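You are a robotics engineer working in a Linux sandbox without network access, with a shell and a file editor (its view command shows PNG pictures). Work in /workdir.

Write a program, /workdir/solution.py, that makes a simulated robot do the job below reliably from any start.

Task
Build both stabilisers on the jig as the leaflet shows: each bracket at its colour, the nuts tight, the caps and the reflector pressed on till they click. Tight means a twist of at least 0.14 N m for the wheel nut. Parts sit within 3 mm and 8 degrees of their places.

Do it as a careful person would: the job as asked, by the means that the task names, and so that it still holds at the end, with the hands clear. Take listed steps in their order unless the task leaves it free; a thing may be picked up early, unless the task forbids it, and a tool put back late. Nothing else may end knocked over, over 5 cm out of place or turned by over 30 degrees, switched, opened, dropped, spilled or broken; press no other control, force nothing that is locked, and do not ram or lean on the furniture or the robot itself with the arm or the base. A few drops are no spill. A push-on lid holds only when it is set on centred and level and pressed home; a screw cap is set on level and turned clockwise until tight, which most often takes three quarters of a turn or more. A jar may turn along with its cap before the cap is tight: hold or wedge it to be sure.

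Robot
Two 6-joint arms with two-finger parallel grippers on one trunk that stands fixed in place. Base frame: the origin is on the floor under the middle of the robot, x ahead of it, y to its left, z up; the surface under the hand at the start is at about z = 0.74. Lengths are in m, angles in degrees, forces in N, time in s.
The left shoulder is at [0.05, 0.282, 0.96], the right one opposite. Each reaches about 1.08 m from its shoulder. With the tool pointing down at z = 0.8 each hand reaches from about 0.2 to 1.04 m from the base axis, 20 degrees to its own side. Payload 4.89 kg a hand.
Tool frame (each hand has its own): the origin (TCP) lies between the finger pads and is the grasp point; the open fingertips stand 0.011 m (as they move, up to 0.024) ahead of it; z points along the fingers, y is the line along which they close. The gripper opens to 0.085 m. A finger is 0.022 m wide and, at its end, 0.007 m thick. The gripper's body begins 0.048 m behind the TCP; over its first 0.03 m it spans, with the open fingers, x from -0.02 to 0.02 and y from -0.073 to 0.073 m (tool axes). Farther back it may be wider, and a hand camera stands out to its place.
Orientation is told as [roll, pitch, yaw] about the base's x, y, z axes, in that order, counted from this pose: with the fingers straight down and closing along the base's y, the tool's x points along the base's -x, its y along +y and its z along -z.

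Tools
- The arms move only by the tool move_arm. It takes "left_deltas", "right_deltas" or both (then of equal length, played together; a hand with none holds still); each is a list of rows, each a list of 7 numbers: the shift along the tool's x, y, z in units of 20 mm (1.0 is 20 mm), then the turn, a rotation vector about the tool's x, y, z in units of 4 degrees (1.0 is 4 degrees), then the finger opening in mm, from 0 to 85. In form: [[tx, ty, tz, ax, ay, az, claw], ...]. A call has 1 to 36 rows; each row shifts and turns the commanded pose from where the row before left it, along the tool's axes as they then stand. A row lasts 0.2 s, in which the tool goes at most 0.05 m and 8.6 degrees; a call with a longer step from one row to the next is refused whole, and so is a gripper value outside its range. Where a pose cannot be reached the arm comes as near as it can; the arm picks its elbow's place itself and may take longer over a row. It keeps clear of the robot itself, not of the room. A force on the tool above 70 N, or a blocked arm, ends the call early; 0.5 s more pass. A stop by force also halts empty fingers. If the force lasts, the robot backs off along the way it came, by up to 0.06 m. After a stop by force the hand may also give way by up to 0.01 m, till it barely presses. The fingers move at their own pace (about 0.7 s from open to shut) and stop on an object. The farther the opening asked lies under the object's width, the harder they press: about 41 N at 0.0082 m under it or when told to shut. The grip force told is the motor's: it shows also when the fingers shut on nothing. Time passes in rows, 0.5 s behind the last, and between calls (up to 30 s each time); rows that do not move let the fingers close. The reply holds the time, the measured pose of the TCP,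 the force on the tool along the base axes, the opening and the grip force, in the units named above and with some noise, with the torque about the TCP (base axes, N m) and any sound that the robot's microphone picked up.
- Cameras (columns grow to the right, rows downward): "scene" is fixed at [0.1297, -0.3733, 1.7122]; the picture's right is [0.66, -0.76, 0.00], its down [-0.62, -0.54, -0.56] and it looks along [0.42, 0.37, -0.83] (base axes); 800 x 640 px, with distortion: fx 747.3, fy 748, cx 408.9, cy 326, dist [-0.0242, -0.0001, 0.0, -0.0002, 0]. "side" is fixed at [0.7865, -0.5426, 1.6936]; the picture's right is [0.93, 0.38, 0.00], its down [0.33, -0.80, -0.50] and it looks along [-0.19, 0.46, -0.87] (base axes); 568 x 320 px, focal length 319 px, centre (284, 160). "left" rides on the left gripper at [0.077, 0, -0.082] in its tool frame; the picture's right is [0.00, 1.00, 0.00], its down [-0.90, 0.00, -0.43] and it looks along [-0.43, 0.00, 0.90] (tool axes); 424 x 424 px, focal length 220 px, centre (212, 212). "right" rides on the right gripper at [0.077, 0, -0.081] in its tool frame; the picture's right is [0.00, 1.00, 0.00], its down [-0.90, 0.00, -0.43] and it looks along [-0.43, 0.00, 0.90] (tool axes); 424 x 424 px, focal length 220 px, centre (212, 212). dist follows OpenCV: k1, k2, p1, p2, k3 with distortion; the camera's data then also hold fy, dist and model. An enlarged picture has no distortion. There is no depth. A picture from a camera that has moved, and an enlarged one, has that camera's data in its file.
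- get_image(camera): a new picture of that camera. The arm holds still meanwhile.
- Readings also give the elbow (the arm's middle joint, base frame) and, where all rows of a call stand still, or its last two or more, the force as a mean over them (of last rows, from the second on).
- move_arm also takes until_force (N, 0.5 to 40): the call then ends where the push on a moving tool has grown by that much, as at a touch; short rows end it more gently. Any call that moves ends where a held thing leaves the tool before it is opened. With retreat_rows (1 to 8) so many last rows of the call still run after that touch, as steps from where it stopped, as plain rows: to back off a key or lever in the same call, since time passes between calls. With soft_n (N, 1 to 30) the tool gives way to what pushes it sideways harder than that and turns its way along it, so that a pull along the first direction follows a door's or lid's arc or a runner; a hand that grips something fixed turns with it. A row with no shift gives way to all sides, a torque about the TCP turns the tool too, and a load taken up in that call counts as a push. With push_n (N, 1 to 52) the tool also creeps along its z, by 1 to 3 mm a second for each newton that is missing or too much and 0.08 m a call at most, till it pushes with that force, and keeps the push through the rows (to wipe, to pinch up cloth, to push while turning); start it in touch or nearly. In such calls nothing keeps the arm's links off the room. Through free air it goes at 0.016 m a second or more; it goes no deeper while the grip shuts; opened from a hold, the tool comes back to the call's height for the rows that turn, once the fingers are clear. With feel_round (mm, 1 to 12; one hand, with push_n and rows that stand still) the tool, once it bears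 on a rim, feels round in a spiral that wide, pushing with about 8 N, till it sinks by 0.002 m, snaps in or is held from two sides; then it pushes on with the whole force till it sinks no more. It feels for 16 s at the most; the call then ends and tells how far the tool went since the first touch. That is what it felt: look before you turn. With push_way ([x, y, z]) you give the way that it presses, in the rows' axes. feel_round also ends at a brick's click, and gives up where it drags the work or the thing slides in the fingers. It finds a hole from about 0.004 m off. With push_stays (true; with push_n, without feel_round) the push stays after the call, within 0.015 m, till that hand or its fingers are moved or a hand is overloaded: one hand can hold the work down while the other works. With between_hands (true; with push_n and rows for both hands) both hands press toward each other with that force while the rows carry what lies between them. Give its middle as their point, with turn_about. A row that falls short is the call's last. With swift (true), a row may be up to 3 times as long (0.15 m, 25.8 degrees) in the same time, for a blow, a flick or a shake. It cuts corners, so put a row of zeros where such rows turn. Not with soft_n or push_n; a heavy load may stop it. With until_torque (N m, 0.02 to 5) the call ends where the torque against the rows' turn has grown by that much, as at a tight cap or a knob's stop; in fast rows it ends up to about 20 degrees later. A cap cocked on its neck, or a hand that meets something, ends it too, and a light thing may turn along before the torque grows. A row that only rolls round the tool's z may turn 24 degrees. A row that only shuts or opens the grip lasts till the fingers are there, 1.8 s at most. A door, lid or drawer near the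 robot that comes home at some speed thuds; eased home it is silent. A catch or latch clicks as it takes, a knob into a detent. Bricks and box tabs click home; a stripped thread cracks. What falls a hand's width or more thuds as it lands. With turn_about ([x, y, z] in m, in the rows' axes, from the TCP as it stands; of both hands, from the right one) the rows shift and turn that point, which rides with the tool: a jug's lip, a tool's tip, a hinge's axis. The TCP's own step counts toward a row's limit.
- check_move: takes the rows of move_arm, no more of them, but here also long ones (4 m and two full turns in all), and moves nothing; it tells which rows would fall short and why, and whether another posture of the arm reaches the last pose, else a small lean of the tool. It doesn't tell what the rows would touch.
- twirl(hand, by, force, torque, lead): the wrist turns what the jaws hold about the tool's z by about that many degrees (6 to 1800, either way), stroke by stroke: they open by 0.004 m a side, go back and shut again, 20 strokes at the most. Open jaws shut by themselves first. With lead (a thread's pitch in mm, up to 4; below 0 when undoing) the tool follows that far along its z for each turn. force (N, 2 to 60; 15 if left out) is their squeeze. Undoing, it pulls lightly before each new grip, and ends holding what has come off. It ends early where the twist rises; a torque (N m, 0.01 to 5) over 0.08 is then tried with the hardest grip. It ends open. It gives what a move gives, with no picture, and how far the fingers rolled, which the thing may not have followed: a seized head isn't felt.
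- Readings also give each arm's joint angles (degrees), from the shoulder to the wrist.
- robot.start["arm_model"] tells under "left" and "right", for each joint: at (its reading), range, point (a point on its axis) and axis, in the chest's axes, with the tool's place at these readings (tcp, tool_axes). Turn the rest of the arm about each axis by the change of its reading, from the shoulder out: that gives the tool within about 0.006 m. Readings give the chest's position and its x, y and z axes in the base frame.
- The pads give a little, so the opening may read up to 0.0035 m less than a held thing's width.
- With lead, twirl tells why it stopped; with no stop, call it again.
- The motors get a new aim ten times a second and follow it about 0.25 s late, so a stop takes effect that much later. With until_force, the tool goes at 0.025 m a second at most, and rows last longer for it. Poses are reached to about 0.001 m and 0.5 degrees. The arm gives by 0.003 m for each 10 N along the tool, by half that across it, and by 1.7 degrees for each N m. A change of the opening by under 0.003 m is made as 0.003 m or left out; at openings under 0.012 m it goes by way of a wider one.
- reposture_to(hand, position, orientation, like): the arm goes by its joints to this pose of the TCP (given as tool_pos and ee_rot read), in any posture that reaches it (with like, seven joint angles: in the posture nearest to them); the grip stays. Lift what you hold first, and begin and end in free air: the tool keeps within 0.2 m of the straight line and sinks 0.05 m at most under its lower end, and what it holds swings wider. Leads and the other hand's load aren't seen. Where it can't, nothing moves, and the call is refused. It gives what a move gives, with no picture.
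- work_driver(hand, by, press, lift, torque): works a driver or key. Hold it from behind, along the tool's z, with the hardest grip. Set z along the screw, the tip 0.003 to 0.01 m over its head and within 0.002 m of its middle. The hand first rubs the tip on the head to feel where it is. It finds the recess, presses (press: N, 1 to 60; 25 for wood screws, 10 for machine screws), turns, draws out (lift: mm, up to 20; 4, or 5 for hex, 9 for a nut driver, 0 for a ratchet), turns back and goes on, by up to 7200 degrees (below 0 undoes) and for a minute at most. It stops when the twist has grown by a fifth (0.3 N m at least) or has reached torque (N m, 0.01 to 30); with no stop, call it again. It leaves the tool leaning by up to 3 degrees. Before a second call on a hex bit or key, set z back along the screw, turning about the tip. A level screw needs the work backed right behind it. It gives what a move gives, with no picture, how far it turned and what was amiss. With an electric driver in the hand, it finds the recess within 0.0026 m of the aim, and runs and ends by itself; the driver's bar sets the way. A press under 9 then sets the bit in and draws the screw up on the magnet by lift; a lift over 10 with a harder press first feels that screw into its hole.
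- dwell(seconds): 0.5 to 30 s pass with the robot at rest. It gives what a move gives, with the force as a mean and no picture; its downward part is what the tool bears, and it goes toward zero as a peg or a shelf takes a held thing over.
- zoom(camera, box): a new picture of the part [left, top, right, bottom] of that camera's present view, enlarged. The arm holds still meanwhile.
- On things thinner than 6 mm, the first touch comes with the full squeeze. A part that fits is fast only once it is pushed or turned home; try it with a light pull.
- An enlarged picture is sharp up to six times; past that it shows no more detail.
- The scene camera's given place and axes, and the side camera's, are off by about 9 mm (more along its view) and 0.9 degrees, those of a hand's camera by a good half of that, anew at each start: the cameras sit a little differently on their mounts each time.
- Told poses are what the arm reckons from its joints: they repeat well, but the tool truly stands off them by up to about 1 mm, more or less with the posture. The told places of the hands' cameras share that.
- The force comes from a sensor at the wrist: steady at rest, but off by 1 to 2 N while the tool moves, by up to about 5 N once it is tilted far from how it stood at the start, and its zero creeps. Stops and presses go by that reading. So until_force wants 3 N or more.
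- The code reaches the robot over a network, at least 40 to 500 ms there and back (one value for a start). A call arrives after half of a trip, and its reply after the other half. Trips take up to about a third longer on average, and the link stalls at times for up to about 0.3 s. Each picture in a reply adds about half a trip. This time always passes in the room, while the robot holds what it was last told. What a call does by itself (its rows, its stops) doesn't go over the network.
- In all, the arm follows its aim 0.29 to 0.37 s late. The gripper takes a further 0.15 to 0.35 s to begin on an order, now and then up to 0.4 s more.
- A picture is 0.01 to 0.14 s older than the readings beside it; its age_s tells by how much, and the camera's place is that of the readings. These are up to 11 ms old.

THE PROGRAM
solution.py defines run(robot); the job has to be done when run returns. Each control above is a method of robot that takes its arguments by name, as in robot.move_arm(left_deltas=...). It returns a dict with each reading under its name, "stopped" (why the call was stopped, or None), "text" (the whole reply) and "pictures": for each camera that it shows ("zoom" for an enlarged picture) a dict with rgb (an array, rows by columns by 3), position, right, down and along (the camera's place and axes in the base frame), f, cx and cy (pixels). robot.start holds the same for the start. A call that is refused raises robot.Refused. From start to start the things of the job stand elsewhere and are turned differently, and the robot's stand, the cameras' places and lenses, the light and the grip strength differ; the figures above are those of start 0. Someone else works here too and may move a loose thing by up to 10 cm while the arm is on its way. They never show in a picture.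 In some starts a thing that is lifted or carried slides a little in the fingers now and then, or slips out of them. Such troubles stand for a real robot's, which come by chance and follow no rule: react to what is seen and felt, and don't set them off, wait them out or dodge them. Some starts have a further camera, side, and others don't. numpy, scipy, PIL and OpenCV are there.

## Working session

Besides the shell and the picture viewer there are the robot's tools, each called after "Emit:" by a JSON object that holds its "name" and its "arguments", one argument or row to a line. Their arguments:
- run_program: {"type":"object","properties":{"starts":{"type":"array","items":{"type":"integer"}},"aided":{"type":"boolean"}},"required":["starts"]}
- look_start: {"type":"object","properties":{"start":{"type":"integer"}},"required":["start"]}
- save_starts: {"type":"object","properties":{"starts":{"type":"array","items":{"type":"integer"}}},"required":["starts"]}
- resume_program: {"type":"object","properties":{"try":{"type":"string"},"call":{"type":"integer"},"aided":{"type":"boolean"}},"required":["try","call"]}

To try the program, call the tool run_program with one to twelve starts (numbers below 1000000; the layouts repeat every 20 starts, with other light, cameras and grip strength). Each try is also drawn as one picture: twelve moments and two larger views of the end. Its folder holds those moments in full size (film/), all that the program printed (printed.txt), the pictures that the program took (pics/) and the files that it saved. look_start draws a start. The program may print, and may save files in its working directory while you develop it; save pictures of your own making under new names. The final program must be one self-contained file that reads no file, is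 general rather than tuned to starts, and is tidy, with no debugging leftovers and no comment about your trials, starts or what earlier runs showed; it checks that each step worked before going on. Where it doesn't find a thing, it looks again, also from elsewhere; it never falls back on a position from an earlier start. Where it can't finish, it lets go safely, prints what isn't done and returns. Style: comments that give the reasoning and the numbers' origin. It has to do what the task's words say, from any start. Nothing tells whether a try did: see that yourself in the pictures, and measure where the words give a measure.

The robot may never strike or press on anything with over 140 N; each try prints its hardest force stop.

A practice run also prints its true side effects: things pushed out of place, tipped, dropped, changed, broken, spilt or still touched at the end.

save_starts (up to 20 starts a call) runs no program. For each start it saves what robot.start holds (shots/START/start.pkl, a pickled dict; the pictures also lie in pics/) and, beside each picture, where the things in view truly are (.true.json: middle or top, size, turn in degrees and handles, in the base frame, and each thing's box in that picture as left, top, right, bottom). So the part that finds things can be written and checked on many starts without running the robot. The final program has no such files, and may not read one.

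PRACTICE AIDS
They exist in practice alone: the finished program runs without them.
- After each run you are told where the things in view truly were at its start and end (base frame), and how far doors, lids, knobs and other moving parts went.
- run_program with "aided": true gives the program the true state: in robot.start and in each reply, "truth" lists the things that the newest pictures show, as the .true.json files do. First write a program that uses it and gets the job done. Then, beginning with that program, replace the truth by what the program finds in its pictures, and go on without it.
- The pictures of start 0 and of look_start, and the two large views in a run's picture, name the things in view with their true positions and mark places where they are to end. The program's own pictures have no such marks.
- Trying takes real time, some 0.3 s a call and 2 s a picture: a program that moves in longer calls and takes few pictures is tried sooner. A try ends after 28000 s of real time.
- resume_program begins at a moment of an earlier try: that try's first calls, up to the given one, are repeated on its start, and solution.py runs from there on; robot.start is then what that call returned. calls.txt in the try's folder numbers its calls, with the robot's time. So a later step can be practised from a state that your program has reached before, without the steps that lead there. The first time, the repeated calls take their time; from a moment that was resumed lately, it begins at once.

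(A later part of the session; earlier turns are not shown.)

View /workdir/runs/001_start0/pics/005_zoom.png

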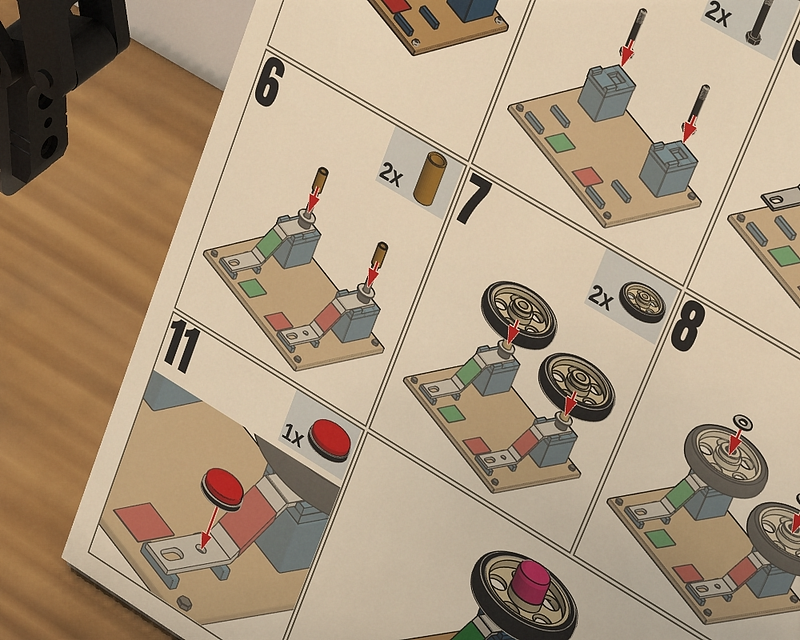

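View /workdir/runs/001_start0/pics/007_zoom.png

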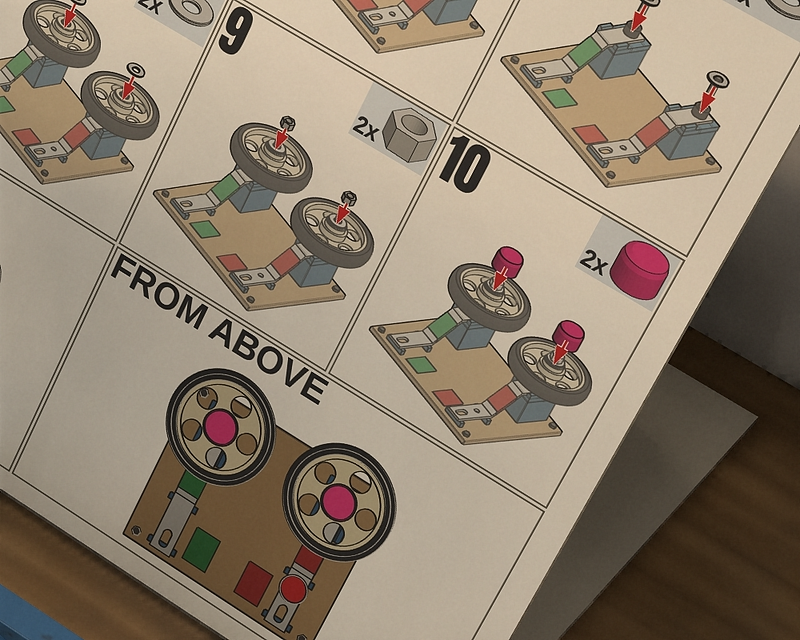

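View /workdir/runs/001_start0/pics/008_zoom.png

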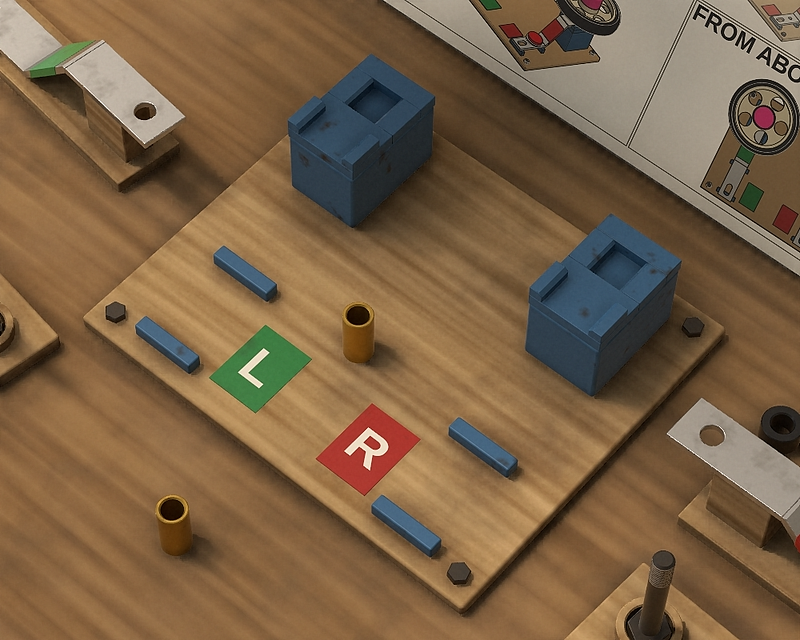

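View /workdir/runs/001_start0/pics/009_zoom.png

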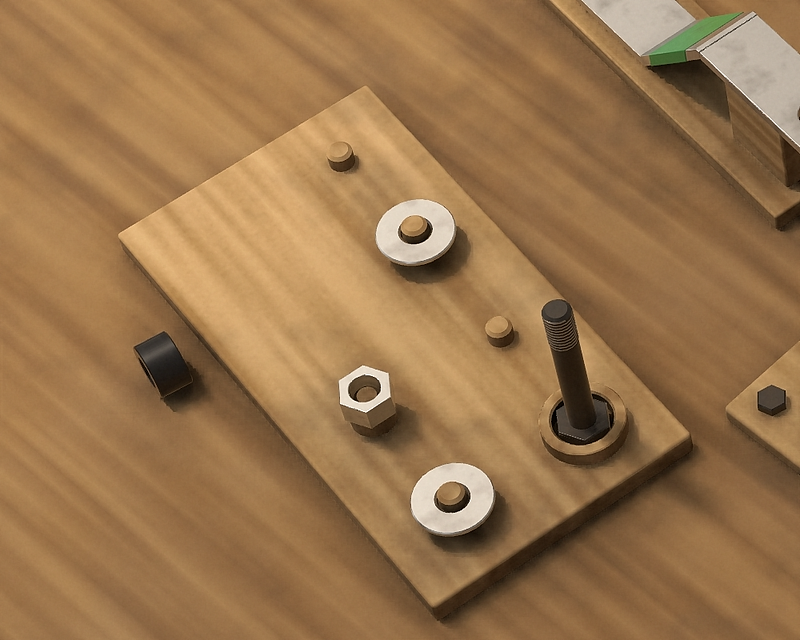

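View /workdir/runs/001_start0/pics/010_zoom.png

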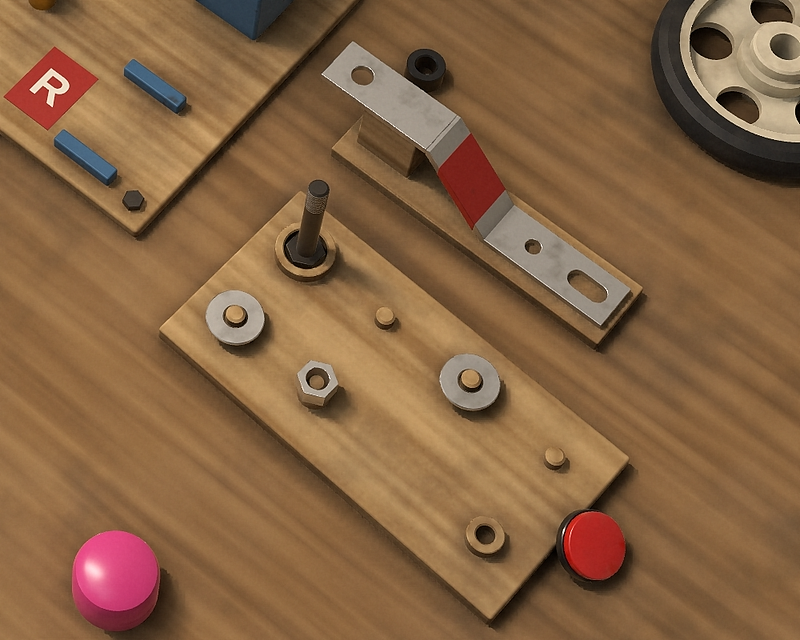

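```bash
cd /workdir; ls shots/3 shots/3/pics; head -c 1500 shots/3/pics/000_scene.true.json; python3 - <<'EOF'
import json,glob,pickle
for s in range(20):
    seen={}
    for f in glob.glob(f'shots/{s}/pics/*.true.json'):
        d=json.load(open(f))
        if isinstance(d,dict): d=d.get('things',d)
        for t in d:
            seen[(t['name'],tuple(t['centre']))]=t
    st=pickle.load(open(f'shots/{s}/start.pkl','rb'))
    print('== start',s,list(st['pictures']),st['left_tool_pos'],st['right_tool_pos'],st['chest position'],st['chest axes'][0])
    for k in sorted(seen):
        t=seen[k]; print('   ',t['name'],t['centre'],t['size'],t['yaw'],'tilt',t['tilt'],t['foot_top_z'])
EOF
```

```text
shots/3:
pics
start.pkl

shots/3/pics:
000_left.json
000_left.png
000_left.true.json
000_right.json
000_right.png
000_right.true.json
000_scene.json
000_scene.png
000_scene.true.json
000_side.json
000_side.png
000_side.true.json
{"time_s": 0.0, "things": [{"name": "wheel bolt", "centre": [0.652, 0.063, 0.785], "size": [0.017, 0.02, 0.07], "yaw": -94.0, "tilt": 0, "foot_top_z": [0.75, 0.82], "box": [442, 227, 453, 260]}, {"name": "green-banded bracket", "centre": [0.742, 0.106, 0.77], "size": [0.026, 0.174, 0.044], "yaw": -172.0, "tilt": 0, "foot_top_z": [0.748, 0.792], "box": [490, 220, 510, 263]}, {"name": "thick spacer", "centre": [0.664, -0.069, 0.754], "size": [0.02, 0.02, 0.012], "yaw": -43.0, "tilt": 0, "foot_top_z": [0.748, 0.76], "box": [438, 300, 449, 312]}, {"name": "wheel washer", "centre": [0.658, 0.163, 0.759], "size": [0.028, 0.028, 0.002], "yaw": -94.0, "tilt": 0, "foot_top_z": [0.758, 0.76], "box": [451, 218, 465, 228]}, {"name": "brass bush", "centre": [0.586, -0.084, 0.755], "size": [0.015, 0.015, 0.031], "yaw": 121.0, "tilt": 0, "foot_top_z": [0.74, 0.771], "box":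 [393, 296, 402, 315]}, {"name": "stabiliser wheel", "centre": [0.95, 0.238, 0.755], "size": [0.125, 0.125, 0.03], "yaw": 83.0, "tilt": 0, "foot_top_z": [0.74, 0.77], "box": [579, 196, 624, 234]}, {"name": "wheel washer", "centre": [0.6, 0.067, 0.759], "size": [0.028, 0.028, 0.002], "yaw": -94.0, "tilt": 0, "foot_top_z": [0.758, 0.76], "box": [412, 246, 427, 256]}, {"name": "wheel bolt", "centre": [0.666, -0.3, 0.785], "size": [0.017, 0.02, 0.07], "yaw": -90.0, "tilt": 0, "foot_top_z": [0.75, 0.82], "box": [417, 375, 430, 410]}, {"name": "red-banded bracket", "centre": [0.742, -0.335, 0.77], "size": [0.026, 0.174, 0.044], == start 0 ['scene', 'right', 'left', 'side'] [0.697, 0.2411, 1.0209] [0.6091, -0.4063, 1.0776] [-0.0001, -0.0, 0.96] [1.0, 0.0, 0.0]
    brass bush [0.474, 0.043, 0.755] [0.015, 0.015, 0.031] -42.0 tilt 0 [0.74, 0.771]
    brass bush [0.603, 0.046, 0.763] [0.015, 0.015, 0.031] 121.0 tilt 0 [0.748, 0.779]
    green-banded bracket [0.628, 0.268, 0.77] [0.026, 0.174, 0.044] 173.0 tilt 0 [0.748, 0.792]
    hub cap [0.366, 0.397, 0.754] [0.039, 0.039, 0.028] -148.0 tilt 0 [0.74, 0.768]
    red-banded bracket [0.65, -0.193, 0.77] [0.026, 0.174, 0.044] -1.0 tilt 0 [0.748, 0.792]
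    stabiliser wheel [0.75, 0.411, 0.755] [0.125, 0.125, 0.03] 80.0 tilt 0 [0.74, 0.77]
    stabiliser wheel [0.818, -0.268, 0.755] [0.125, 0.125, 0.03] 33.0 tilt 0 [0.74, 0.77]
    thick spacer [0.416, 0.317, 0.75] [0.02, 0.02, 0.012] -104.0 tilt 90 [0.736, 0.764]
    thick spacer [0.701, -0.132, 0.746] [0.02, 0.02, 0.012] 102.0 tilt 0 [0.74, 0.752]
    wheel bolt [0.492, 0.188, 0.785] [0.017, 0.02, 0.07] -99.0 tilt 0 [0.75, 0.82]
    wheel bolt [0.574, -0.15, 0.785] [0.017, 0.02, 0.07] -93.0 tilt 0 [0.75, 0.82]
    wheel nut [0.448, 0.245, 0.763] [0.017, 0.02, 0.01] -99.0 tilt 0 [0.758, 0.768]
    wheel washer [0.441, 0.195, 0.759] [0.028, 0.028, 0.002] -99.0 tilt 0 [0.758, 0.76]
    wheel washer [0.507, 0.286, 0.759] [0.028, 0.028, 0.002] -99.0 tilt 0 [0.758, 0.76]
    wheel washer [0.522, -0.147, 0.759] [0.028, 0.028, 0.002] -93.0 tilt 0 [0.758, 0.76]
    wheel washer [0.568, -0.25, 0.759] [0.028, 0.028, 0.002] -93.0 tilt 0 [0.758, 0.76]
== start 1 ['scene', 'right', 'left', 'side'] [0.5159, 0.2192, 1.0598] [0.5919, -0.24, 1.0315] [0.0001, 0.0001, 0.96] [1.0, 0.0, 0.0]
    brass bush [0.431, -0.114, 0.755] [0.015, 0.015, 0.031] 164.0 tilt 0 [0.74, 0.771]
    brass bush [0.461, 0.118, 0.755] [0.015, 0.015, 0.031] -95.0 tilt 0 [0.74, 0.771]
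    green-banded bracket [0.66, 0.255, 0.77] [0.026, 0.174, 0.044] 180.0 tilt 0 [0.748, 0.792]
    hub cap [0.468, 0.398, 0.759] [0.039, 0.039, 0.028] 171.0 tilt 17 [0.739, 0.779]
    red-banded bracket [0.69, -0.2, 0.77] [0.026, 0.174, 0.044] 1.0 tilt 0 [0.748, 0.792]
    stabiliser wheel [0.793, 0.429, 0.755] [0.125, 0.125, 0.03] -121.0 tilt 0 [0.74, 0.77]
    stabiliser wheel [0.841, -0.298, 0.755] [0.125, 0.125, 0.03] -97.0 tilt 0 [0.74, 0.77]
    thick spacer [0.459, 0.017, 0.746] [0.02, 0.02, 0.012] -11.0 tilt 0 [0.74, 0.752]
    thick spacer [0.607, 0.085, 0.754] [0.02, 0.02, 0.012] 146.0 tilt 0 [0.748, 0.76]
    wheel bolt [0.566, -0.15, 0.785] [0.017, 0.02, 0.07] -90.0 tilt 0 [0.75, 0.82]
    wheel bolt [0.577, 0.238, 0.785] [0.017, 0.02, 0.07] -84.0 tilt 0 [0.75, 0.82]
    wheel nut [0.52, 0.282, 0.763] [0.017, 0.02, 0.01] -84.0 tilt 0 [0.758, 0.768]
    wheel washer [0.514, -0.15, 0.759] [0.028, 0.028, 0.002] -90.0 tilt 0 [0.758, 0.76]
    wheel washer [0.525, 0.232, 0.759] [0.028, 0.028, 0.002] -84.0 tilt 0 [0.758, 0.76]
    wheel washer [0.566, -0.25, 0.759] [0.028, 0.028, 0.002] -90.0 tilt 0 [0.758, 0.76]
    wheel washer [0.566, 0.337, 0.759] [0.028, 0.028, 0.002] -84.0 tilt 0 [0.758, 0.76]
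== start 2 ['scene', 'right', 'left', 'side'] [0.557, 0.2411, 1.1053] [0.6272, -0.3655, 1.076] [-0.0002, -0.0001, 0.9599] [1.0, 0.0004, 0.0]
    brass bush [0.546, -0.06, 0.755] [0.015, 0.015, 0.031] 120.0 tilt 0 [0.74, 0.771]
    brass bush [0.622, 0.405, 0.755] [0.015, 0.015, 0.031] 71.0 tilt 0 [0.74, 0.771]
    green-banded bracket [0.749, 0.262, 0.77] [0.026, 0.174, 0.044] -146.0 tilt 0 [0.748, 0.792]
    hub cap [0.469, 0.35, 0.759] [0.039, 0.039, 0.028] 12.0 tilt 18 [0.738, 0.78]
    red-banded bracket [0.745, -0.274, 0.77] [0.026, 0.174, 0.044] -8.0 tilt 0 [0.748, 0.792]
    stabiliser wheel [0.897, -0.362, 0.755] [0.125, 0.125, 0.03] -3.0 tilt 0 [0.74, 0.77]
    stabiliser wheel [0.932, 0.307, 0.755] [0.125, 0.125, 0.03] 94.0 tilt 0 [0.74, 0.77]
    thick spacer [0.48, -0.114, 0.746] [0.02, 0.02, 0.012] -147.0 tilt 0 [0.74, 0.752]
    thick spacer [0.693, -0.145, 0.75] [0.02, 0.02, 0.012] 3.0 tilt 90 [0.737, 0.762]
    wheel bolt [0.56, 0.181, 0.785] [0.017, 0.02, 0.07] -91.0 tilt 0 [0.75, 0.82]
    wheel bolt [0.616, -0.191, 0.785] [0.017, 0.02, 0.07] -84.0 tilt 0 [0.75, 0.82]
    wheel nut [0.509, 0.232, 0.763] [0.017, 0.02, 0.01] -91.0 tilt 0 [0.758, 0.768]
    wheel washer [0.508, 0.182, 0.759] [0.028, 0.028, 0.002] -91.0 tilt 0 [0.758, 0.76]
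    wheel washer [0.562, 0.281, 0.759] [0.028, 0.028, 0.002] -91.0 tilt 0 [0.758, 0.76]
    wheel washer [0.565, -0.196, 0.759] [0.028, 0.028, 0.002] -84.0 tilt 0 [0.758, 0.76]
    wheel washer [0.626, -0.29, 0.759] [0.028, 0.028, 0.002] -84.0 tilt 0 [0.758, 0.76]
== start 3 ['scene', 'right', 'left', 'side'] [0.5517, 0.0967, 1.1039] [0.4746, -0.4252, 1.0694] [-0.0001, -0.0, 0.9601] [1.0, 0.0004, 0.0]
    brass bush [0.586, -0.084, 0.755] [0.015, 0.015, 0.031] 121.0 tilt 0 [0.74, 0.771]
    brass bush [0.73, -0.485, 0.755] [0.015, 0.015, 0.031] 21.0 tilt 0 [0.74, 0.771]
    green-banded bracket [0.742, 0.106, 0.77] [0.026, 0.174, 0.044] -172.0 tilt 0 [0.748, 0.792]
    hub cap [0.405, 0.13, 0.754] [0.039, 0.039, 0.028] -142.0 tilt 0 [0.74, 0.768]
    red-banded bracket [0.742, -0.335, 0.77] [0.026, 0.174, 0.044] 12.0 tilt 0 [0.748, 0.792]
    stabiliser wheel [0.873, -0.472, 0.755] [0.125, 0.125, 0.03] 93.0 tilt 0 [0.74, 0.77]
    stabiliser wheel [0.95, 0.238, 0.755] [0.125, 0.125, 0.03] 83.0 tilt 0 [0.74, 0.77]
    thick spacer [0.522, -0.143, 0.746] [0.02, 0.02, 0.012] 1.0 tilt 0 [0.74, 0.752]
    thick spacer [0.664, -0.069, 0.754] [0.02, 0.02, 0.012] -43.0 tilt 0 [0.748, 0.76]
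    wheel bolt [0.652, 0.063, 0.785] [0.017, 0.02, 0.07] -94.0 tilt 0 [0.75, 0.82]
    wheel bolt [0.666, -0.3, 0.785] [0.017, 0.02, 0.07] -90.0 tilt 0 [0.75, 0.82]
    wheel nut [0.603, 0.117, 0.763] [0.017, 0.02, 0.01] -94.0 tilt 0 [0.758, 0.768]
    wheel washer [0.6, 0.067, 0.759] [0.028, 0.028, 0.002] -94.0 tilt 0 [0.758, 0.76]
    wheel washer [0.614, -0.3, 0.759] [0.028, 0.028, 0.002] -90.0 tilt 0 [0.758, 0.76]
    wheel washer [0.658, 0.163, 0.759] [0.028, 0.028, 0.002] -94.0 tilt 0 [0.758, 0.76]
    wheel washer [0.666, -0.4, 0.759] [0.028, 0.028, 0.002] -90.0 tilt 0 [0.758, 0.76]
== start 4 ['scene', 'right', 'left', 'side'] [0.5388, 0.1552, 1.0559] [0.6155, -0.3207, 1.0822] [-0.0, -0.0001, 0.9601] [1.0, 0.0004, 0.0]
    brass bush [0.509, 0.116, 0.755] [0.015, 0.015, 0.031] 49.0 tilt 0 [0.74, 0.771]
    brass bush [0.736, -0.314, 0.755] [0.015, 0.015, 0.031] -35.0 tilt 0 [0.74, 0.771]
    green-banded bracket [0.678, 0.284, 0.77] [0.026, 0.174, 0.044] -175.0 tilt 0 [0.748, 0.792]
    hub cap [0.58, 0.455, 0.754] [0.039, 0.039, 0.028] -99.0 tilt 0 [0.74, 0.768]
    red-banded bracket [0.689, -0.174, 0.77] [0.026, 0.174, 0.044] 3.0 tilt 0 [0.748, 0.792]
    stabiliser wheel [0.839, 0.385, 0.755] [0.125, 0.125, 0.03] 14.0 tilt 0 [0.74, 0.77]
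    stabiliser wheel [0.85, -0.3, 0.755] [0.125, 0.125, 0.03] -48.0 tilt 0 [0.74, 0.77]
    thick spacer [0.521, -0.054, 0.746] [0.02, 0.02, 0.012] 139.0 tilt 0 [0.74, 0.752]
    thick spacer [0.784, 0.245, 0.746] [0.02, 0.02, 0.012] -12.0 tilt 0 [0.74, 0.752]
    wheel bolt [0.542, 0.249, 0.785] [0.017, 0.02, 0.07] -82.0 tilt 0 [0.75, 0.82]
    wheel bolt [0.611, -0.125, 0.785] [0.017, 0.02, 0.07] -97.0 tilt 0 [0.75, 0.82]
    wheel nut [0.484, 0.291, 0.763] [0.017, 0.02, 0.01] -82.0 tilt 0 [0.758, 0.768]
    wheel washer [0.491, 0.242, 0.759] [0.028, 0.028, 0.002] -82.0 tilt 0 [0.758, 0.76]
    wheel washer [0.529, 0.348, 0.759] [0.028, 0.028, 0.002] -82.0 tilt 0 [0.758, 0.76]
    wheel washer [0.56, -0.119, 0.759] [0.028, 0.028, 0.002] -97.0 tilt 0 [0.758, 0.76]
    wheel washer [0.599, -0.225, 0.759] [0.028, 0.028, 0.002] -97.0 tilt 0 [0.758, 0.76]
== start 5 ['scene', 'right', 'left', 'side'] [0.5339, 0.1689, 1.0498] [0.6786, -0.3684, 1.0329] [0.0, 0.0001, 0.9599] [1.0, 0.0004, 0.0]
    brass bush [0.771, -0.406, 0.755] [0.015, 0.015, 0.031] 81.0 tilt 0 [0.74, 0.771]
    brass bush [0.891, 0.084, 0.763] [0.015, 0.015, 0.031] 38.0 tilt 0 [0.748, 0.779]
    green-banded bracket [0.829, 0.321, 0.77] [0.026, 0.174, 0.044] -165.0 tilt 0 [0.748, 0.792]
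    hub cap [0.605, 0.308, 0.761] [0.039, 0.039, 0.028] -160.0 tilt 26 [0.738, 0.784]
    red-banded bracket [0.856, -0.231, 0.77] [0.026, 0.174, 0.044] -3.0 tilt 0 [0.748, 0.792]
    stabiliser wheel [1.028, -0.298, 0.755] [0.125, 0.125, 0.03] 63.0 tilt 0 [0.74, 0.77]
    stabiliser wheel [1.035, 0.408, 0.755] [0.125, 0.125, 0.03] 131.0 tilt 0 [0.74, 0.77]
    thick spacer [0.851, -0.41, 0.746] [0.02, 0.02, 0.012] 123.0 tilt 0 [0.74, 0.752]
    thick spacer [0.859, 0.195, 0.746] [0.02, 0.02, 0.012] -94.0 tilt 0 [0.74, 0.752]
    wheel bolt [0.674, 0.132, 0.785] [0.017, 0.02, 0.07] -81.0 tilt 0 [0.75, 0.82]
    wheel bolt [0.779, -0.168, 0.785] [0.017, 0.02, 0.07] -92.0 tilt 0 [0.75, 0.82]
    wheel nut [0.615, 0.174, 0.763] [0.017, 0.02, 0.01] -81.0 tilt 0 [0.758, 0.768]
    wheel washer [0.622, 0.124, 0.759] [0.028, 0.028, 0.002] -81.0 tilt 0 [0.758, 0.76]
    wheel washer [0.658, 0.231, 0.759] [0.028, 0.028, 0.002] -81.0 tilt 0 [0.758, 0.76]
    wheel washer [0.727, -0.166, 0.759] [0.028, 0.028, 0.002] -92.0 tilt 0 [0.758, 0.76]
    wheel washer [0.775, -0.268, 0.759] [0.028, 0.028, 0.002] -92.0 tilt 0 [0.758, 0.76]
== start 6 ['scene', 'right', 'left', 'side'] [0.557, 0.0623, 1.0442] [0.5551, -0.3797, 1.0486] [0.0001, -0.0, 0.9599] [1.0, 0.0004, 0.0]
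    brass bush [0.618, -0.414, 0.755] [0.015, 0.015, 0.031] -89.0 tilt 0 [0.74, 0.771]
    brass bush [0.627, -0.081, 0.755] [0.015, 0.015, 0.031] 79.0 tilt 0 [0.74, 0.771]
    green-banded bracket [0.781, 0.147, 0.77] [0.026, 0.174, 0.044] 166.0 tilt 0 [0.748, 0.792]
    hub cap [0.6, 0.159, 0.76] [0.039, 0.039, 0.028] 65.0 tilt 21 [0.739, 0.781]
    red-banded bracket [0.796, -0.354, 0.77] [0.026, 0.174, 0.044] 6.0 tilt 0 [0.748, 0.792]
    stabiliser wheel [0.915, 0.275, 0.755] [0.125, 0.125, 0.03] 85.0 tilt 0 [0.74, 0.77]
    stabiliser wheel [0.933, -0.453, 0.755] [0.125, 0.125, 0.03] -40.0 tilt 0 [0.74, 0.77]
    thick spacer [0.682, -0.117, 0.754] [0.02, 0.02, 0.012] -142.0 tilt 0 [0.748, 0.76]
    thick spacer [0.789, -0.13, 0.754] [0.02, 0.02, 0.012] 64.0 tilt 0 [0.748, 0.76]
    wheel bolt [0.612, 0.005, 0.785] [0.017, 0.02, 0.07] -122.0 tilt 0 [0.75, 0.82]
    wheel bolt [0.716, -0.3, 0.785] [0.017, 0.02, 0.07] -90.0 tilt 0 [0.75, 0.82]
    wheel nut [0.595, 0.075, 0.763] [0.017, 0.02, 0.01] -122.0 tilt 0 [0.758, 0.768]
    wheel washer [0.568, 0.033, 0.759] [0.028, 0.028, 0.002] -122.0 tilt 0 [0.758, 0.76]
    wheel washer [0.664, -0.3, 0.759] [0.028, 0.028, 0.002] -90.0 tilt 0 [0.758, 0.76]
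    wheel washer [0.665, 0.09, 0.759] [0.028, 0.028, 0.002] -122.0 tilt 0 [0.758, 0.76]
    wheel washer [0.716, -0.4, 0.759] [0.028, 0.028, 0.002] -90.0 tilt 0 [0.758, 0.76]
== start 7 ['scene', 'right', 'left', 'side'] [0.6394, 0.3589, 1.0601] [0.5292, -0.1843, 1.0525] [0.0001, 0.0, 0.9599] [1.0, 0.0, 0.0]
    brass bush [0.4, 0.026, 0.755] [0.015, 0.015, 0.031] 106.0 tilt 0 [0.74, 0.771]
    brass bush [0.581, 0.339, 0.765] [0.015, 0.015, 0.031] -8.0 tilt 0 [0.75, 0.781]
    green-banded bracket [0.534, 0.198, 0.761] [0.026, 0.174, 0.044] 109.0 tilt 25 [0.704, 0.818]
    hub cap [0.363, 0.338, 0.754] [0.039, 0.039, 0.028] 127.0 tilt 0 [0.74, 0.768]
    red-banded bracket [0.653, -0.142, 0.77] [0.026, 0.174, 0.044] -2.0 tilt 0 [0.748, 0.792]
    stabiliser wheel [0.769, 0.376, 0.755] [0.125, 0.125, 0.03] -85.0 tilt 0 [0.74, 0.77]
    stabiliser wheel [0.829, -0.286, 0.755] [0.125, 0.125, 0.03] 145.0 tilt 0 [0.74, 0.77]
    thick spacer [0.424, 0.109, 0.746] [0.02, 0.02, 0.012] -154.0 tilt 0 [0.74, 0.752]
    thick spacer [0.465, 0.005, 0.746] [0.02, 0.02, 0.012] -157.0 tilt 0 [0.74, 0.752]
    wheel bolt [0.566, 0.28, 0.785] [0.017, 0.02, 0.07] -90.0 tilt 0 [0.75, 0.82]
    wheel bolt [0.57, -0.095, 0.785] [0.017, 0.02, 0.07] -101.0 tilt 0 [0.75, 0.82]
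    wheel nut [0.514, 0.33, 0.763] [0.017, 0.02, 0.01] -90.0 tilt 0 [0.758, 0.768]
    wheel washer [0.514, 0.28, 0.759] [0.028, 0.028, 0.002] -90.0 tilt 0 [0.758, 0.76]
    wheel washer [0.519, -0.085, 0.759] [0.028, 0.028, 0.002] -101.0 tilt 0 [0.758, 0.76]
    wheel washer [0.55, -0.193, 0.759] [0.028, 0.028, 0.002] -101.0 tilt 0 [0.758, 0.76]
    wheel washer [0.566, 0.38, 0.759] [0.028, 0.028, 0.002] -90.0 tilt 0 [0.758, 0.76]
== start 8 ['scene', 'right', 'left', 'side'] [0.5374, 0.1589, 1.0922] [0.5641, -0.3659, 1.0846] [-0.0002, -0.0002, 0.9601] [1.0, 0.0004, 0.0]
    brass bush [0.651, -0.482, 0.755] [0.015, 0.015, 0.031] -140.0 tilt 0 [0.74, 0.771]
    brass bush [0.691, 0.103, 0.755] [0.015, 0.015, 0.031] 124.0 tilt 0 [0.74, 0.771]
    green-banded bracket [0.779, 0.198, 0.77] [0.026, 0.174, 0.044] -159.0 tilt 0 [0.748, 0.792]
    hub cap [0.585, 0.176, 0.764] [0.039, 0.039, 0.028] -63.0 tilt 0 [0.75, 0.778]
    red-banded bracket [0.845, -0.246, 0.756] [0.026, 0.174, 0.044] 5.0 tilt 17 [0.71, 0.802]
    stabiliser wheel [0.928, 0.339, 0.755] [0.125, 0.125, 0.03] -60.0 tilt 0 [0.74, 0.77]
    stabiliser wheel [0.992, -0.426, 0.755] [0.125, 0.125, 0.03] -53.0 tilt 0 [0.74, 0.77]
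    thick spacer [0.773, 0.027, 0.754] [0.02, 0.02, 0.012] 40.0 tilt 0 [0.748, 0.76]
    thick spacer [0.782, -0.069, 0.754] [0.02, 0.02, 0.012] -140.0 tilt 0 [0.748, 0.76]
    wheel bolt [0.621, 0.0, 0.785] [0.017, 0.02, 0.07] -94.0 tilt 0 [0.75, 0.82]
< truncated lines 165-192 >
...9, 0.028] 102.0 tilt 0 [0.74, 0.768]
    red-banded bracket [0.634, -0.311, 0.77] [0.026, 0.174, 0.044] 2.0 tilt 0 [0.748, 0.792]
    stabiliser wheel [0.793, -0.356, 0.755] [0.125, 0.125, 0.03] -45.0 tilt 0 [0.74, 0.77]
    stabiliser wheel [0.821, 0.277, 0.755] [0.125, 0.125, 0.03] 167.0 tilt 0 [0.74, 0.77]
    thick spacer [0.46, -0.087, 0.746] [0.02, 0.02, 0.012] 86.0 tilt 0 [0.74, 0.752]
    thick spacer [0.677, -0.033, 0.754] [0.02, 0.02, 0.012] -1.0 tilt 0 [0.748, 0.76]
    wheel bolt [0.471, 0.053, 0.785] [0.017, 0.02, 0.07] -81.0 tilt 0 [0.75, 0.82]
    wheel bolt [0.566, -0.25, 0.785] [0.017, 0.02, 0.07] -90.0 tilt 0 [0.75, 0.82]
    wheel nut [0.412, 0.094, 0.763] [0.017, 0.02, 0.01] -81.0 tilt 0 [0.758, 0.768]
    wheel washer [0.42, 0.045, 0.759] [0.028, 0.028, 0.002] -81.0 tilt 0 [0.758, 0.76]
    wheel washer [0.455, 0.152, 0.759] [0.028, 0.028, 0.002] -81.0 tilt 0 [0.758, 0.76]
    wheel washer [0.514, -0.25, 0.759] [0.028, 0.028, 0.002] -90.0 tilt 0 [0.758, 0.76]
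    wheel washer [0.566, -0.35, 0.759] [0.028, 0.028, 0.002] -90.0 tilt 0 [0.758, 0.76]
== start 11 ['scene', 'right', 'left', 'side'] [0.5988, 0.1401, 1.0951] [0.5998, -0.3052, 1.0726] [-0.0001, 0.0001, 0.9602] [1.0, 0.0004, 0.0]
    brass bush [0.672, 0.131, 0.755] [0.015, 0.015, 0.031] 147.0 tilt 0 [0.74, 0.771]
    brass bush [0.836, -0.199, 0.755] [0.015, 0.015, 0.031] 45.0 tilt 0 [0.74, 0.771]
    green-banded bracket [0.634, 0.004, 0.757] [0.026, 0.174, 0.044] -89.0 tilt 16 [0.712, 0.801]
    hub cap [0.539, 0.226, 0.764] [0.039, 0.039, 0.028] -90.0 tilt 0 [0.75, 0.778]
    red-banded bracket [0.718, -0.181, 0.761] [0.026, 0.174, 0.044] -102.0 tilt 25 [0.704, 0.818]
    stabiliser wheel [0.871, -0.399, 0.755] [0.125, 0.125, 0.03] 101.0 tilt 0 [0.74, 0.77]
    stabiliser wheel [0.884, 0.329, 0.755] [0.125, 0.125, 0.03] -29.0 tilt 0 [0.74, 0.77]
    thick spacer [0.69, 0.09, 0.746] [0.02, 0.02, 0.012] 165.0 tilt 0 [0.74, 0.752]
    thick spacer [0.741, -0.476, 0.746] [0.02, 0.02, 0.012] -112.0 tilt 0 [0.74, 0.752]
    wheel bolt [0.592, 0.127, 0.785] [0.017, 0.02, 0.07] -90.0 tilt 0 [0.75, 0.82]
    wheel bolt [0.666, -0.25, 0.785] [0.017, 0.02, 0.07] -90.0 tilt 0 [0.75, 0.82]
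    wheel nut [0.539, 0.176, 0.763] [0.017, 0.02, 0.01] -90.0 tilt 0 [0.758, 0.768]
    wheel washer [0.54, 0.126, 0.759] [0.028, 0.028, 0.002] -90.0 tilt 0 [0.758, 0.76]
    wheel washer [0.591, 0.227, 0.759] [0.028, 0.028, 0.002] -90.0 tilt 0 [0.758, 0.76]
    wheel washer [0.614, -0.25, 0.759] [0.028, 0.028, 0.002] -90.0 tilt 0 [0.758, 0.76]
    wheel washer [0.666, -0.35, 0.759] [0.028, 0.028, 0.002] -90.0 tilt 0 [0.758, 0.76]
== start 12 ['scene', 'right', 'left', 'side'] [0.6137, 0.2259, 1.0712] [0.5264, -0.1921, 1.0249] [0.0, 0.0, 0.9598] [1.0, 0.0, 0.0]
    brass bush [0.64, 0.275, 0.765] [0.015, 0.015, 0.031] 45.0 tilt 0 [0.75, 0.781]
    brass bush [0.66, -0.054, 0.748] [0.015, 0.015, 0.031] -179.0 tilt 90 [0.74, 0.755]
    green-banded bracket [0.774, 0.358, 0.77] [0.026, 0.174, 0.044] 161.0 tilt 0 [0.748, 0.792]
    hub cap [0.521, 0.289, 0.764] [0.039, 0.039, 0.028] 40.0 tilt 0 [0.75, 0.778]
    red-banded bracket [0.713, -0.163, 0.77] [0.026, 0.174, 0.044] 3.0 tilt 0 [0.748, 0.792]
    stabiliser wheel [0.871, -0.266, 0.755] [0.125, 0.125, 0.03] -156.0 tilt 0 [0.74, 0.77]
    stabiliser wheel [0.953, 0.429, 0.755] [0.125, 0.125, 0.03] -78.0 tilt 0 [0.74, 0.77]
    thick spacer [0.565, -0.288, 0.746] [0.02, 0.02, 0.012] -137.0 tilt 0 [0.74, 0.752]
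    thick spacer [0.635, 0.118, 0.746] [0.02, 0.02, 0.012] -33.0 tilt 0 [0.74, 0.752]
    wheel bolt [0.609, 0.002, 0.785] [0.017, 0.02, 0.07] -88.0 tilt 0 [0.75, 0.82]
    wheel bolt [0.643, 0.232, 0.785] [0.017, 0.02, 0.07] -56.0 tilt 0 [0.75, 0.82]
    wheel nut [0.572, 0.244, 0.763] [0.017, 0.02, 0.01] -56.0 tilt 0 [0.758, 0.768]
    wheel washer [0.557, 0.0, 0.759] [0.028, 0.028, 0.002] -88.0 tilt 0 [0.758, 0.76]
    wheel washer [0.587, 0.315, 0.759] [0.028, 0.028, 0.002] -56.0 tilt 0 [0.758, 0.76]
    wheel washer [0.6, 0.203, 0.759] [0.028, 0.028, 0.002] -56.0 tilt 0 [0.758, 0.76]
    wheel washer [0.612, -0.098, 0.759] [0.028, 0.028, 0.002] -88.0 tilt 0 [0.758, 0.76]
== start 13 ['scene', 'right', 'left', 'side'] [0.6922, 0.1929, 1.0041] [0.5657, -0.3244, 1.07] [0.0001, 0.0001, 0.96] [1.0, 0.0004, 0.0]
    brass bush [0.598, 0.358, 0.755] [0.015, 0.015, 0.031] 60.0 tilt 0 [0.74, 0.771]
    brass bush [0.74, -0.21, 0.755] [0.015, 0.015, 0.031] 144.0 tilt 0 [0.74, 0.771]
    green-banded bracket [0.619, 0.198, 0.77] [0.026, 0.174, 0.044] -162.0 tilt 0 [0.748, 0.792]
    hub cap [0.368, 0.227, 0.759] [0.039, 0.039, 0.028] -19.0 tilt 17 [0.737, 0.78]
    red-banded bracket [0.629, -0.195, 0.754] [0.026, 0.174, 0.044] -91.0 tilt 21 [0.703, 0.806]
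    stabiliser wheel [0.783, 0.249, 0.755] [0.125, 0.125, 0.03] -61.0 tilt 0 [0.74, 0.77]
    stabiliser wheel [0.803, -0.406, 0.755] [0.125, 0.125, 0.03] 161.0 tilt 0 [0.74, 0.77]
    thick spacer [0.571, -0.119, 0.754] [0.02, 0.02, 0.012] -135.0 tilt 0 [0.748, 0.76]
    thick spacer [0.643, -0.093, 0.754] [0.02, 0.02, 0.012] 30.0 tilt 0 [0.748, 0.76]
    wheel bolt [0.444, 0.035, 0.785] [0.017, 0.02, 0.07] -92.0 tilt 0 [0.75, 0.82]
    wheel bolt [0.566, -0.25, 0.785] [0.017, 0.02, 0.07] -90.0 tilt 0 [0.75, 0.82]
    wheel nut [0.393, 0.087, 0.763] [0.017, 0.02, 0.01] -92.0 tilt 0 [0.758, 0.768]
    wheel washer [0.392, 0.037, 0.759] [0.028, 0.028, 0.002] -92.0 tilt 0 [0.758, 0.76]
    wheel washer [0.446, 0.135, 0.759] [0.028, 0.028, 0.002] -92.0 tilt 0 [0.758, 0.76]
    wheel washer [0.514, -0.25, 0.759] [0.028, 0.028, 0.002] -90.0 tilt 0 [0.758, 0.76]
    wheel washer [0.566, -0.35, 0.759] [0.028, 0.028, 0.002] -90.0 tilt 0 [0.758, 0.76]
== start 14 ['scene', 'right', 'left', 'side'] [0.5581, 0.0501, 1.0968] [0.5734, -0.5352, 1.0689] [0.0001, 0.0001, 0.9601] [1.0, 0.0004, 0.0]
    brass bush [0.532, 0.144, 0.765] [0.015, 0.015, 0.031] -15.0 tilt 0 [0.75, 0.781]
    brass bush [0.594, -0.145, 0.755] [0.015, 0.015, 0.031] 170.0 tilt 0 [0.74, 0.771]
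    green-banded bracket [0.69, -0.046, 0.761] [0.026, 0.174, 0.044] -28.0 tilt 25 [0.704, 0.818]
    hub cap [0.493, 0.091, 0.76] [0.039, 0.039, 0.028] 3.0 tilt 22 [0.738, 0.782]
    red-banded bracket [0.752, -0.362, 0.77] [0.026, 0.174, 0.044] 7.0 tilt 0 [0.748, 0.792]
    stabiliser wheel [0.873, -0.481, 0.755] [0.125, 0.125, 0.03] -78.0 tilt 0 [0.74, 0.77]
    stabiliser wheel [0.875, 0.223, 0.755] [0.125, 0.125, 0.03] 69.0 tilt 0 [0.74, 0.77]
    thick spacer [0.522, -0.192, 0.746] [0.02, 0.02, 0.012] 0.0 tilt 0 [0.74, 0.752]
    thick spacer [0.809, -0.121, 0.754] [0.02, 0.02, 0.012] -60.0 tilt 0 [0.748, 0.76]
    wheel bolt [0.56, -0.024, 0.785] [0.017, 0.02, 0.07] -103.0 tilt 0 [0.75, 0.82]
    wheel bolt [0.67, -0.305, 0.785] [0.017, 0.02, 0.07] -90.0 tilt 0 [0.75, 0.82]
    wheel nut [0.521, 0.036, 0.763] [0.017, 0.02, 0.01] -103.0 tilt 0 [0.758, 0.768]
    wheel washer [0.509, -0.013, 0.759] [0.028, 0.028, 0.002] -103.0 tilt 0 [0.758, 0.76]
    wheel washer [0.582, 0.073, 0.759] [0.028, 0.028, 0.002] -103.0 tilt 0 [0.758, 0.76]
    wheel washer [0.618, -0.305, 0.759] [0.028, 0.028, 0.002] -90.0 tilt 0 [0.758, 0.76]
    wheel washer [0.67, -0.405, 0.759] [0.028, 0.028, 0.002] -90.0 tilt 0 [0.758, 0.76]
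== start 15 ['scene', 'right', 'left', 'side'] [0.5593, 0.0358, 1.0635] [0.4792, -0.3708, 1.0299] [0.0, -0.0001, 0.9599] [1.0, 0.0004, 0.0]
    brass bush [0.545, -0.289, 0.747] [0.015, 0.015, 0.031] -80.0 tilt 90 [0.738, 0.756]
    brass bush [0.648, -0.021, 0.755] [0.015, 0.015, 0.031] 62.0 tilt 0 [0.74, 0.771]
    green-banded bracket [0.749, 0.026, 0.754] [0.026, 0.174, 0.044] -88.0 tilt 21 [0.703, 0.806]
    hub cap [0.466, 0.05, 0.754] [0.039, 0.039, 0.028] 132.0 tilt 0 [0.74, 0.768]
    red-banded bracket [0.801, -0.336, 0.77] [0.026, 0.174, 0.044] -10.0 tilt 0 [0.748, 0.792]
    stabiliser wheel [0.939, -0.484, 0.755] [0.125, 0.125, 0.03] 65.0 tilt 0 [0.74, 0.77]
    stabiliser wheel [0.998, 0.238, 0.755] [0.125, 0.125, 0.03] -175.0 tilt 0 [0.74, 0.77]
    thick spacer [0.727, -0.46, 0.746] [0.02, 0.02, 0.012] 15.0 tilt 0 [0.74, 0.752]
    thick spacer [0.849, 0.127, 0.746] [0.02, 0.02, 0.012] -8.0 tilt 0 [0.74, 0.752]
    wheel bolt [0.642, -0.236, 0.785] [0.017, 0.02, 0.07] -81.0 tilt 0 [0.75, 0.82]
    wheel bolt [0.716, 0.08, 0.785] [0.017, 0.02, 0.07] -90.0 tilt 0 [0.75, 0.82]
    wheel nut [0.664, 0.13, 0.763] [0.017, 0.02, 0.01] -90.0 tilt 0 [0.758, 0.768]
    wheel washer [0.591, -0.244, 0.759] [0.028, 0.028, 0.002] -81.0 tilt 0 [0.758, 0.76]
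    wheel washer [0.658, -0.334, 0.759] [0.028, 0.028, 0.002] -81.0 tilt 0 [0.758, 0.76]
    wheel washer [0.664, 0.08, 0.759] [0.028, 0.028, 0.002] -90.0 tilt 0 [0.758, 0.76]
    wheel washer [0.716, 0.18, 0.759] [0.028, 0.028, 0.002] -90.0 tilt 0 [0.758, 0.76]
== start 16 ['scene', 'right', 'left', 'side'] [0.5497, 0.1107, 1.1041] [0.4893, -0.3383, 1.0682] [-0.0, -0.0, 0.9599] [1.0, 0.0, 0.0]
    brass bush [0.668, 0.025, 0.763] [0.015, 0.015, 0.031] 31.0 tilt 0 [0.748, 0.779]
    brass bush [0.782, -0.08, 0.763] [0.015, 0.015, 0.031] -82.0 tilt 0 [0.748, 0.779]
    green-banded bracket [0.78, 0.164, 0.77] [0.026, 0.174, 0.044] 174.0 tilt 0 [0.748, 0.792]
    hub cap [0.542, 0.245, 0.754] [0.039, 0.039, 0.028] -124.0 tilt 0 [0.74, 0.768]
    red-banded bracket [0.713, -0.33, 0.77] [0.026, 0.174, 0.044] -2.0 tilt 0 [0.748, 0.792]
    stabiliser wheel [0.861, -0.346, 0.755] [0.125, 0.125, 0.03] -37.0 tilt 0 [0.74, 0.77]
    stabiliser wheel [0.943, 0.312, 0.755] [0.125, 0.125, 0.03] 103.0 tilt 0 [0.74, 0.77]
    thick spacer [0.581, -0.308, 0.75] [0.02, 0.02, 0.012] -170.0 tilt 90 [0.736, 0.764]
    thick spacer [0.582, 0.038, 0.746] [0.02, 0.02, 0.012] 24.0 tilt 0 [0.74, 0.752]
    wheel bolt [0.522, -0.112, 0.785] [0.017, 0.02, 0.07] -54.0 tilt 0 [0.75, 0.82]
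    wheel bolt [0.666, 0.13, 0.785] [0.017, 0.02, 0.07] -90.0 tilt 0 [0.75, 0.82]
    wheel nut [0.614, 0.18, 0.763] [0.017, 0.02, 0.01] -90.0 tilt 0 [0.758, 0.768]
    wheel washer [0.48, -0.142, 0.759] [0.028, 0.028, 0.002] -54.0 tilt 0 [0.758, 0.76]
    wheel washer [0.581, -0.193, 0.759] [0.028, 0.028, 0.002] -54.0 tilt 0 [0.758, 0.76]
    wheel washer [0.614, 0.13, 0.759] [0.028, 0.028, 0.002] -90.0 tilt 0 [0.758, 0.76]
    wheel washer [0.666, 0.23, 0.759] [0.028, 0.028, 0.002] -90.0 tilt 0 [0.758, 0.76]
== start 17 ['scene', 'right', 'left', 'side'] [0.5507, 0.1056, 1.1098] [0.5646, -0.3214, 1.1104] [0.0001, -0.0, 0.96] [1.0, 0.0004, 0.0]
    brass bush [0.414, 0.048, 0.755] [0.015, 0.015, 0.031] -105.0 tilt 0 [0.74, 0.771]
    brass bush [0.723, -0.036, 0.763] [0.015, 0.015, 0.031] -138.0 tilt 0 [0.748, 0.779]
    green-banded bracket [0.687, 0.215, 0.77] [0.026, 0.174, 0.044] 178.0 tilt 0 [0.748, 0.792]
    hub cap [0.535, 0.28, 0.764] [0.039, 0.039, 0.028] -7.0 tilt 0 [0.75, 0.778]
    red-banded bracket [0.69, -0.289, 0.77] [0.026, 0.174, 0.044] 25.0 tilt 0 [0.748, 0.792]
    stabiliser wheel [0.814, 0.262, 0.755] [0.125, 0.125, 0.03] -76.0 tilt 0 [0.74, 0.77]
    stabiliser wheel [0.889, -0.357, 0.755] [0.125, 0.125, 0.03] -128.0 tilt 0 [0.74, 0.77]
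    thick spacer [0.489, 0.162, 0.746] [0.02, 0.02, 0.012] 175.0 tilt 0 [0.74, 0.752]
    thick spacer [0.693, 0.009, 0.754] [0.02, 0.02, 0.012] 42.0 tilt 0 [0.748, 0.76]
    wheel bolt [0.523, -0.072, 0.785] [0.017, 0.02, 0.07] -94.0 tilt 0 [0.75, 0.82]
    wheel bolt [0.62, 0.179, 0.785] [0.017, 0.02, 0.07] -86.0 tilt 0 [0.75, 0.82]
    wheel nut [0.565, 0.226, 0.763] [0.017, 0.02, 0.01] -86.0 tilt 0 [0.758, 0.768]
    wheel washer [0.471, -0.069, 0.759] [0.028, 0.028, 0.002] -94.0 tilt 0 [0.758, 0.76]
    wheel washer [0.516, -0.172, 0.759] [0.028, 0.028, 0.002] -94.0 tilt 0 [0.758, 0.76]
    wheel washer [0.568, 0.176, 0.759] [0.028, 0.028, 0.002] -86.0 tilt 0 [0.758, 0.76]
    wheel washer [0.613, 0.279, 0.759] [0.028, 0.028, 0.002] -86.0 tilt 0 [0.758, 0.76]
== start 18 ['scene', 'right', 'left', 'side'] [0.6099, 0.1927, 1.0136] [0.6876, -0.3201, 1.0393] [-0.0, -0.0001, 0.96] [1.0, 0.0004, 0.0]
    brass bush [0.541, 0.355, 0.765] [0.015, 0.015, 0.031] 146.0 tilt 0 [0.75, 0.781]
    brass bush [0.711, -0.027, 0.763] [0.015, 0.015, 0.031] 69.0 tilt 0 [0.748, 0.779]
    green-banded bracket [0.572, 0.038, 0.756] [0.026, 0.174, 0.044] -35.0 tilt 17 [0.71, 0.802]
    hub cap [0.536, 0.302, 0.764] [0.039, 0.039, 0.028] -84.0 tilt 0 [0.75, 0.778]
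    red-banded bracket [0.704, -0.263, 0.77] [0.026, 0.174, 0.044] 16.0 tilt 0 [0.748, 0.792]
    stabiliser wheel [0.87, -0.389, 0.755] [0.125, 0.125, 0.03] 155.0 tilt 0 [0.74, 0.77]
    stabiliser wheel [0.873, 0.371, 0.755] [0.125, 0.125, 0.03] -46.0 tilt 0 [0.74, 0.77]
    thick spacer [0.466, -0.085, 0.746] [0.02, 0.02, 0.012] -174.0 tilt 0 [0.74, 0.752]
    thick spacer [0.68, 0.042, 0.754] [0.02, 0.02, 0.012] 88.0 tilt 0 [0.748, 0.76]
    wheel bolt [0.599, 0.208, 0.785] [0.017, 0.02, 0.07] -84.0 tilt 0 [0.75, 0.82]
    wheel bolt [0.608, -0.231, 0.785] [0.017, 0.02, 0.07] -95.0 tilt 0 [0.75, 0.82]
    wheel nut [0.541, 0.252, 0.763] [0.017, 0.02, 0.01] -84.0 tilt 0 [0.758, 0.768]
    wheel washer [0.547, 0.202, 0.759] [0.028, 0.028, 0.002] -84.0 tilt 0 [0.758, 0.76]
    wheel washer [0.556, -0.226, 0.759] [0.028, 0.028, 0.002] -95.0 tilt 0 [0.758, 0.76]
    wheel washer [0.588, 0.307, 0.759] [0.028, 0.028, 0.002] -84.0 tilt 0 [0.758, 0.76]
    wheel washer [0.599, -0.331, 0.759] [0.028, 0.028, 0.002] -95.0 tilt 0 [0.758, 0.76]
== start 19 ['scene', 'right', 'left', 'side'] [0.5239, 0.2004, 1.0192] [0.5785, -0.2426, 1.0297] [0.0, 0.0002, 0.9598] [1.0, 0.0, 0.0]
    brass bush [0.498, 0.126, 0.755] [0.015, 0.015, 0.031] 150.0 tilt 0 [0.74, 0.771]
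    brass bush [0.535, 0.135, 0.755] [0.015, 0.015, 0.031] -33.0 tilt 0 [0.74, 0.771]
    green-banded bracket [0.685, 0.361, 0.77] [0.026, 0.174, 0.044] 168.0 tilt 0 [0.748, 0.792]
    hub cap [0.505, 0.454, 0.759] [0.039, 0.039, 0.028] 67.0 tilt 18 [0.738, 0.781]
    red-banded bracket [0.683, -0.131, 0.77] [0.026, 0.174, 0.044] 15.0 tilt 0 [0.748, 0.792]
    stabiliser wheel [0.804, -0.318, 0.755] [0.125, 0.125, 0.03] 88.0 tilt 0 [0.74, 0.77]
    stabiliser wheel [0.842, 0.449, 0.755] [0.125, 0.125, 0.03] 70.0 tilt 0 [0.74, 0.77]
    thick spacer [0.537, 0.189, 0.746] [0.02, 0.02, 0.012] -131.0 tilt 0 [0.74, 0.752]
    thick spacer [0.76, -0.132, 0.746] [0.02, 0.02, 0.012] 146.0 tilt 0 [0.74, 0.752]
    wheel bolt [0.463, -0.064, 0.785] [0.017, 0.02, 0.07] -58.0 tilt 0 [0.75, 0.82]
    wheel bolt [0.602, 0.307, 0.785] [0.017, 0.02, 0.07] -89.0 tilt 0 [0.75, 0.82]
    wheel nut [0.549, 0.356, 0.763] [0.017, 0.02, 0.01] -89.0 tilt 0 [0.758, 0.768]
    wheel washer [0.418, -0.091, 0.759] [0.028, 0.028, 0.002] -58.0 tilt 0 [0.758, 0.76]
    wheel washer [0.515, -0.149, 0.759] [0.028, 0.028, 0.002] -58.0 tilt 0 [0.758, 0.76]
    wheel washer [0.55, 0.306, 0.759] [0.028, 0.028, 0.002] -89.0 tilt 0 [0.758, 0.76]
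    wheel washer [0.6, 0.407, 0.759] [0.028, 0.028, 0.002] -89.0 tilt 0 [0.758, 0.76]
```

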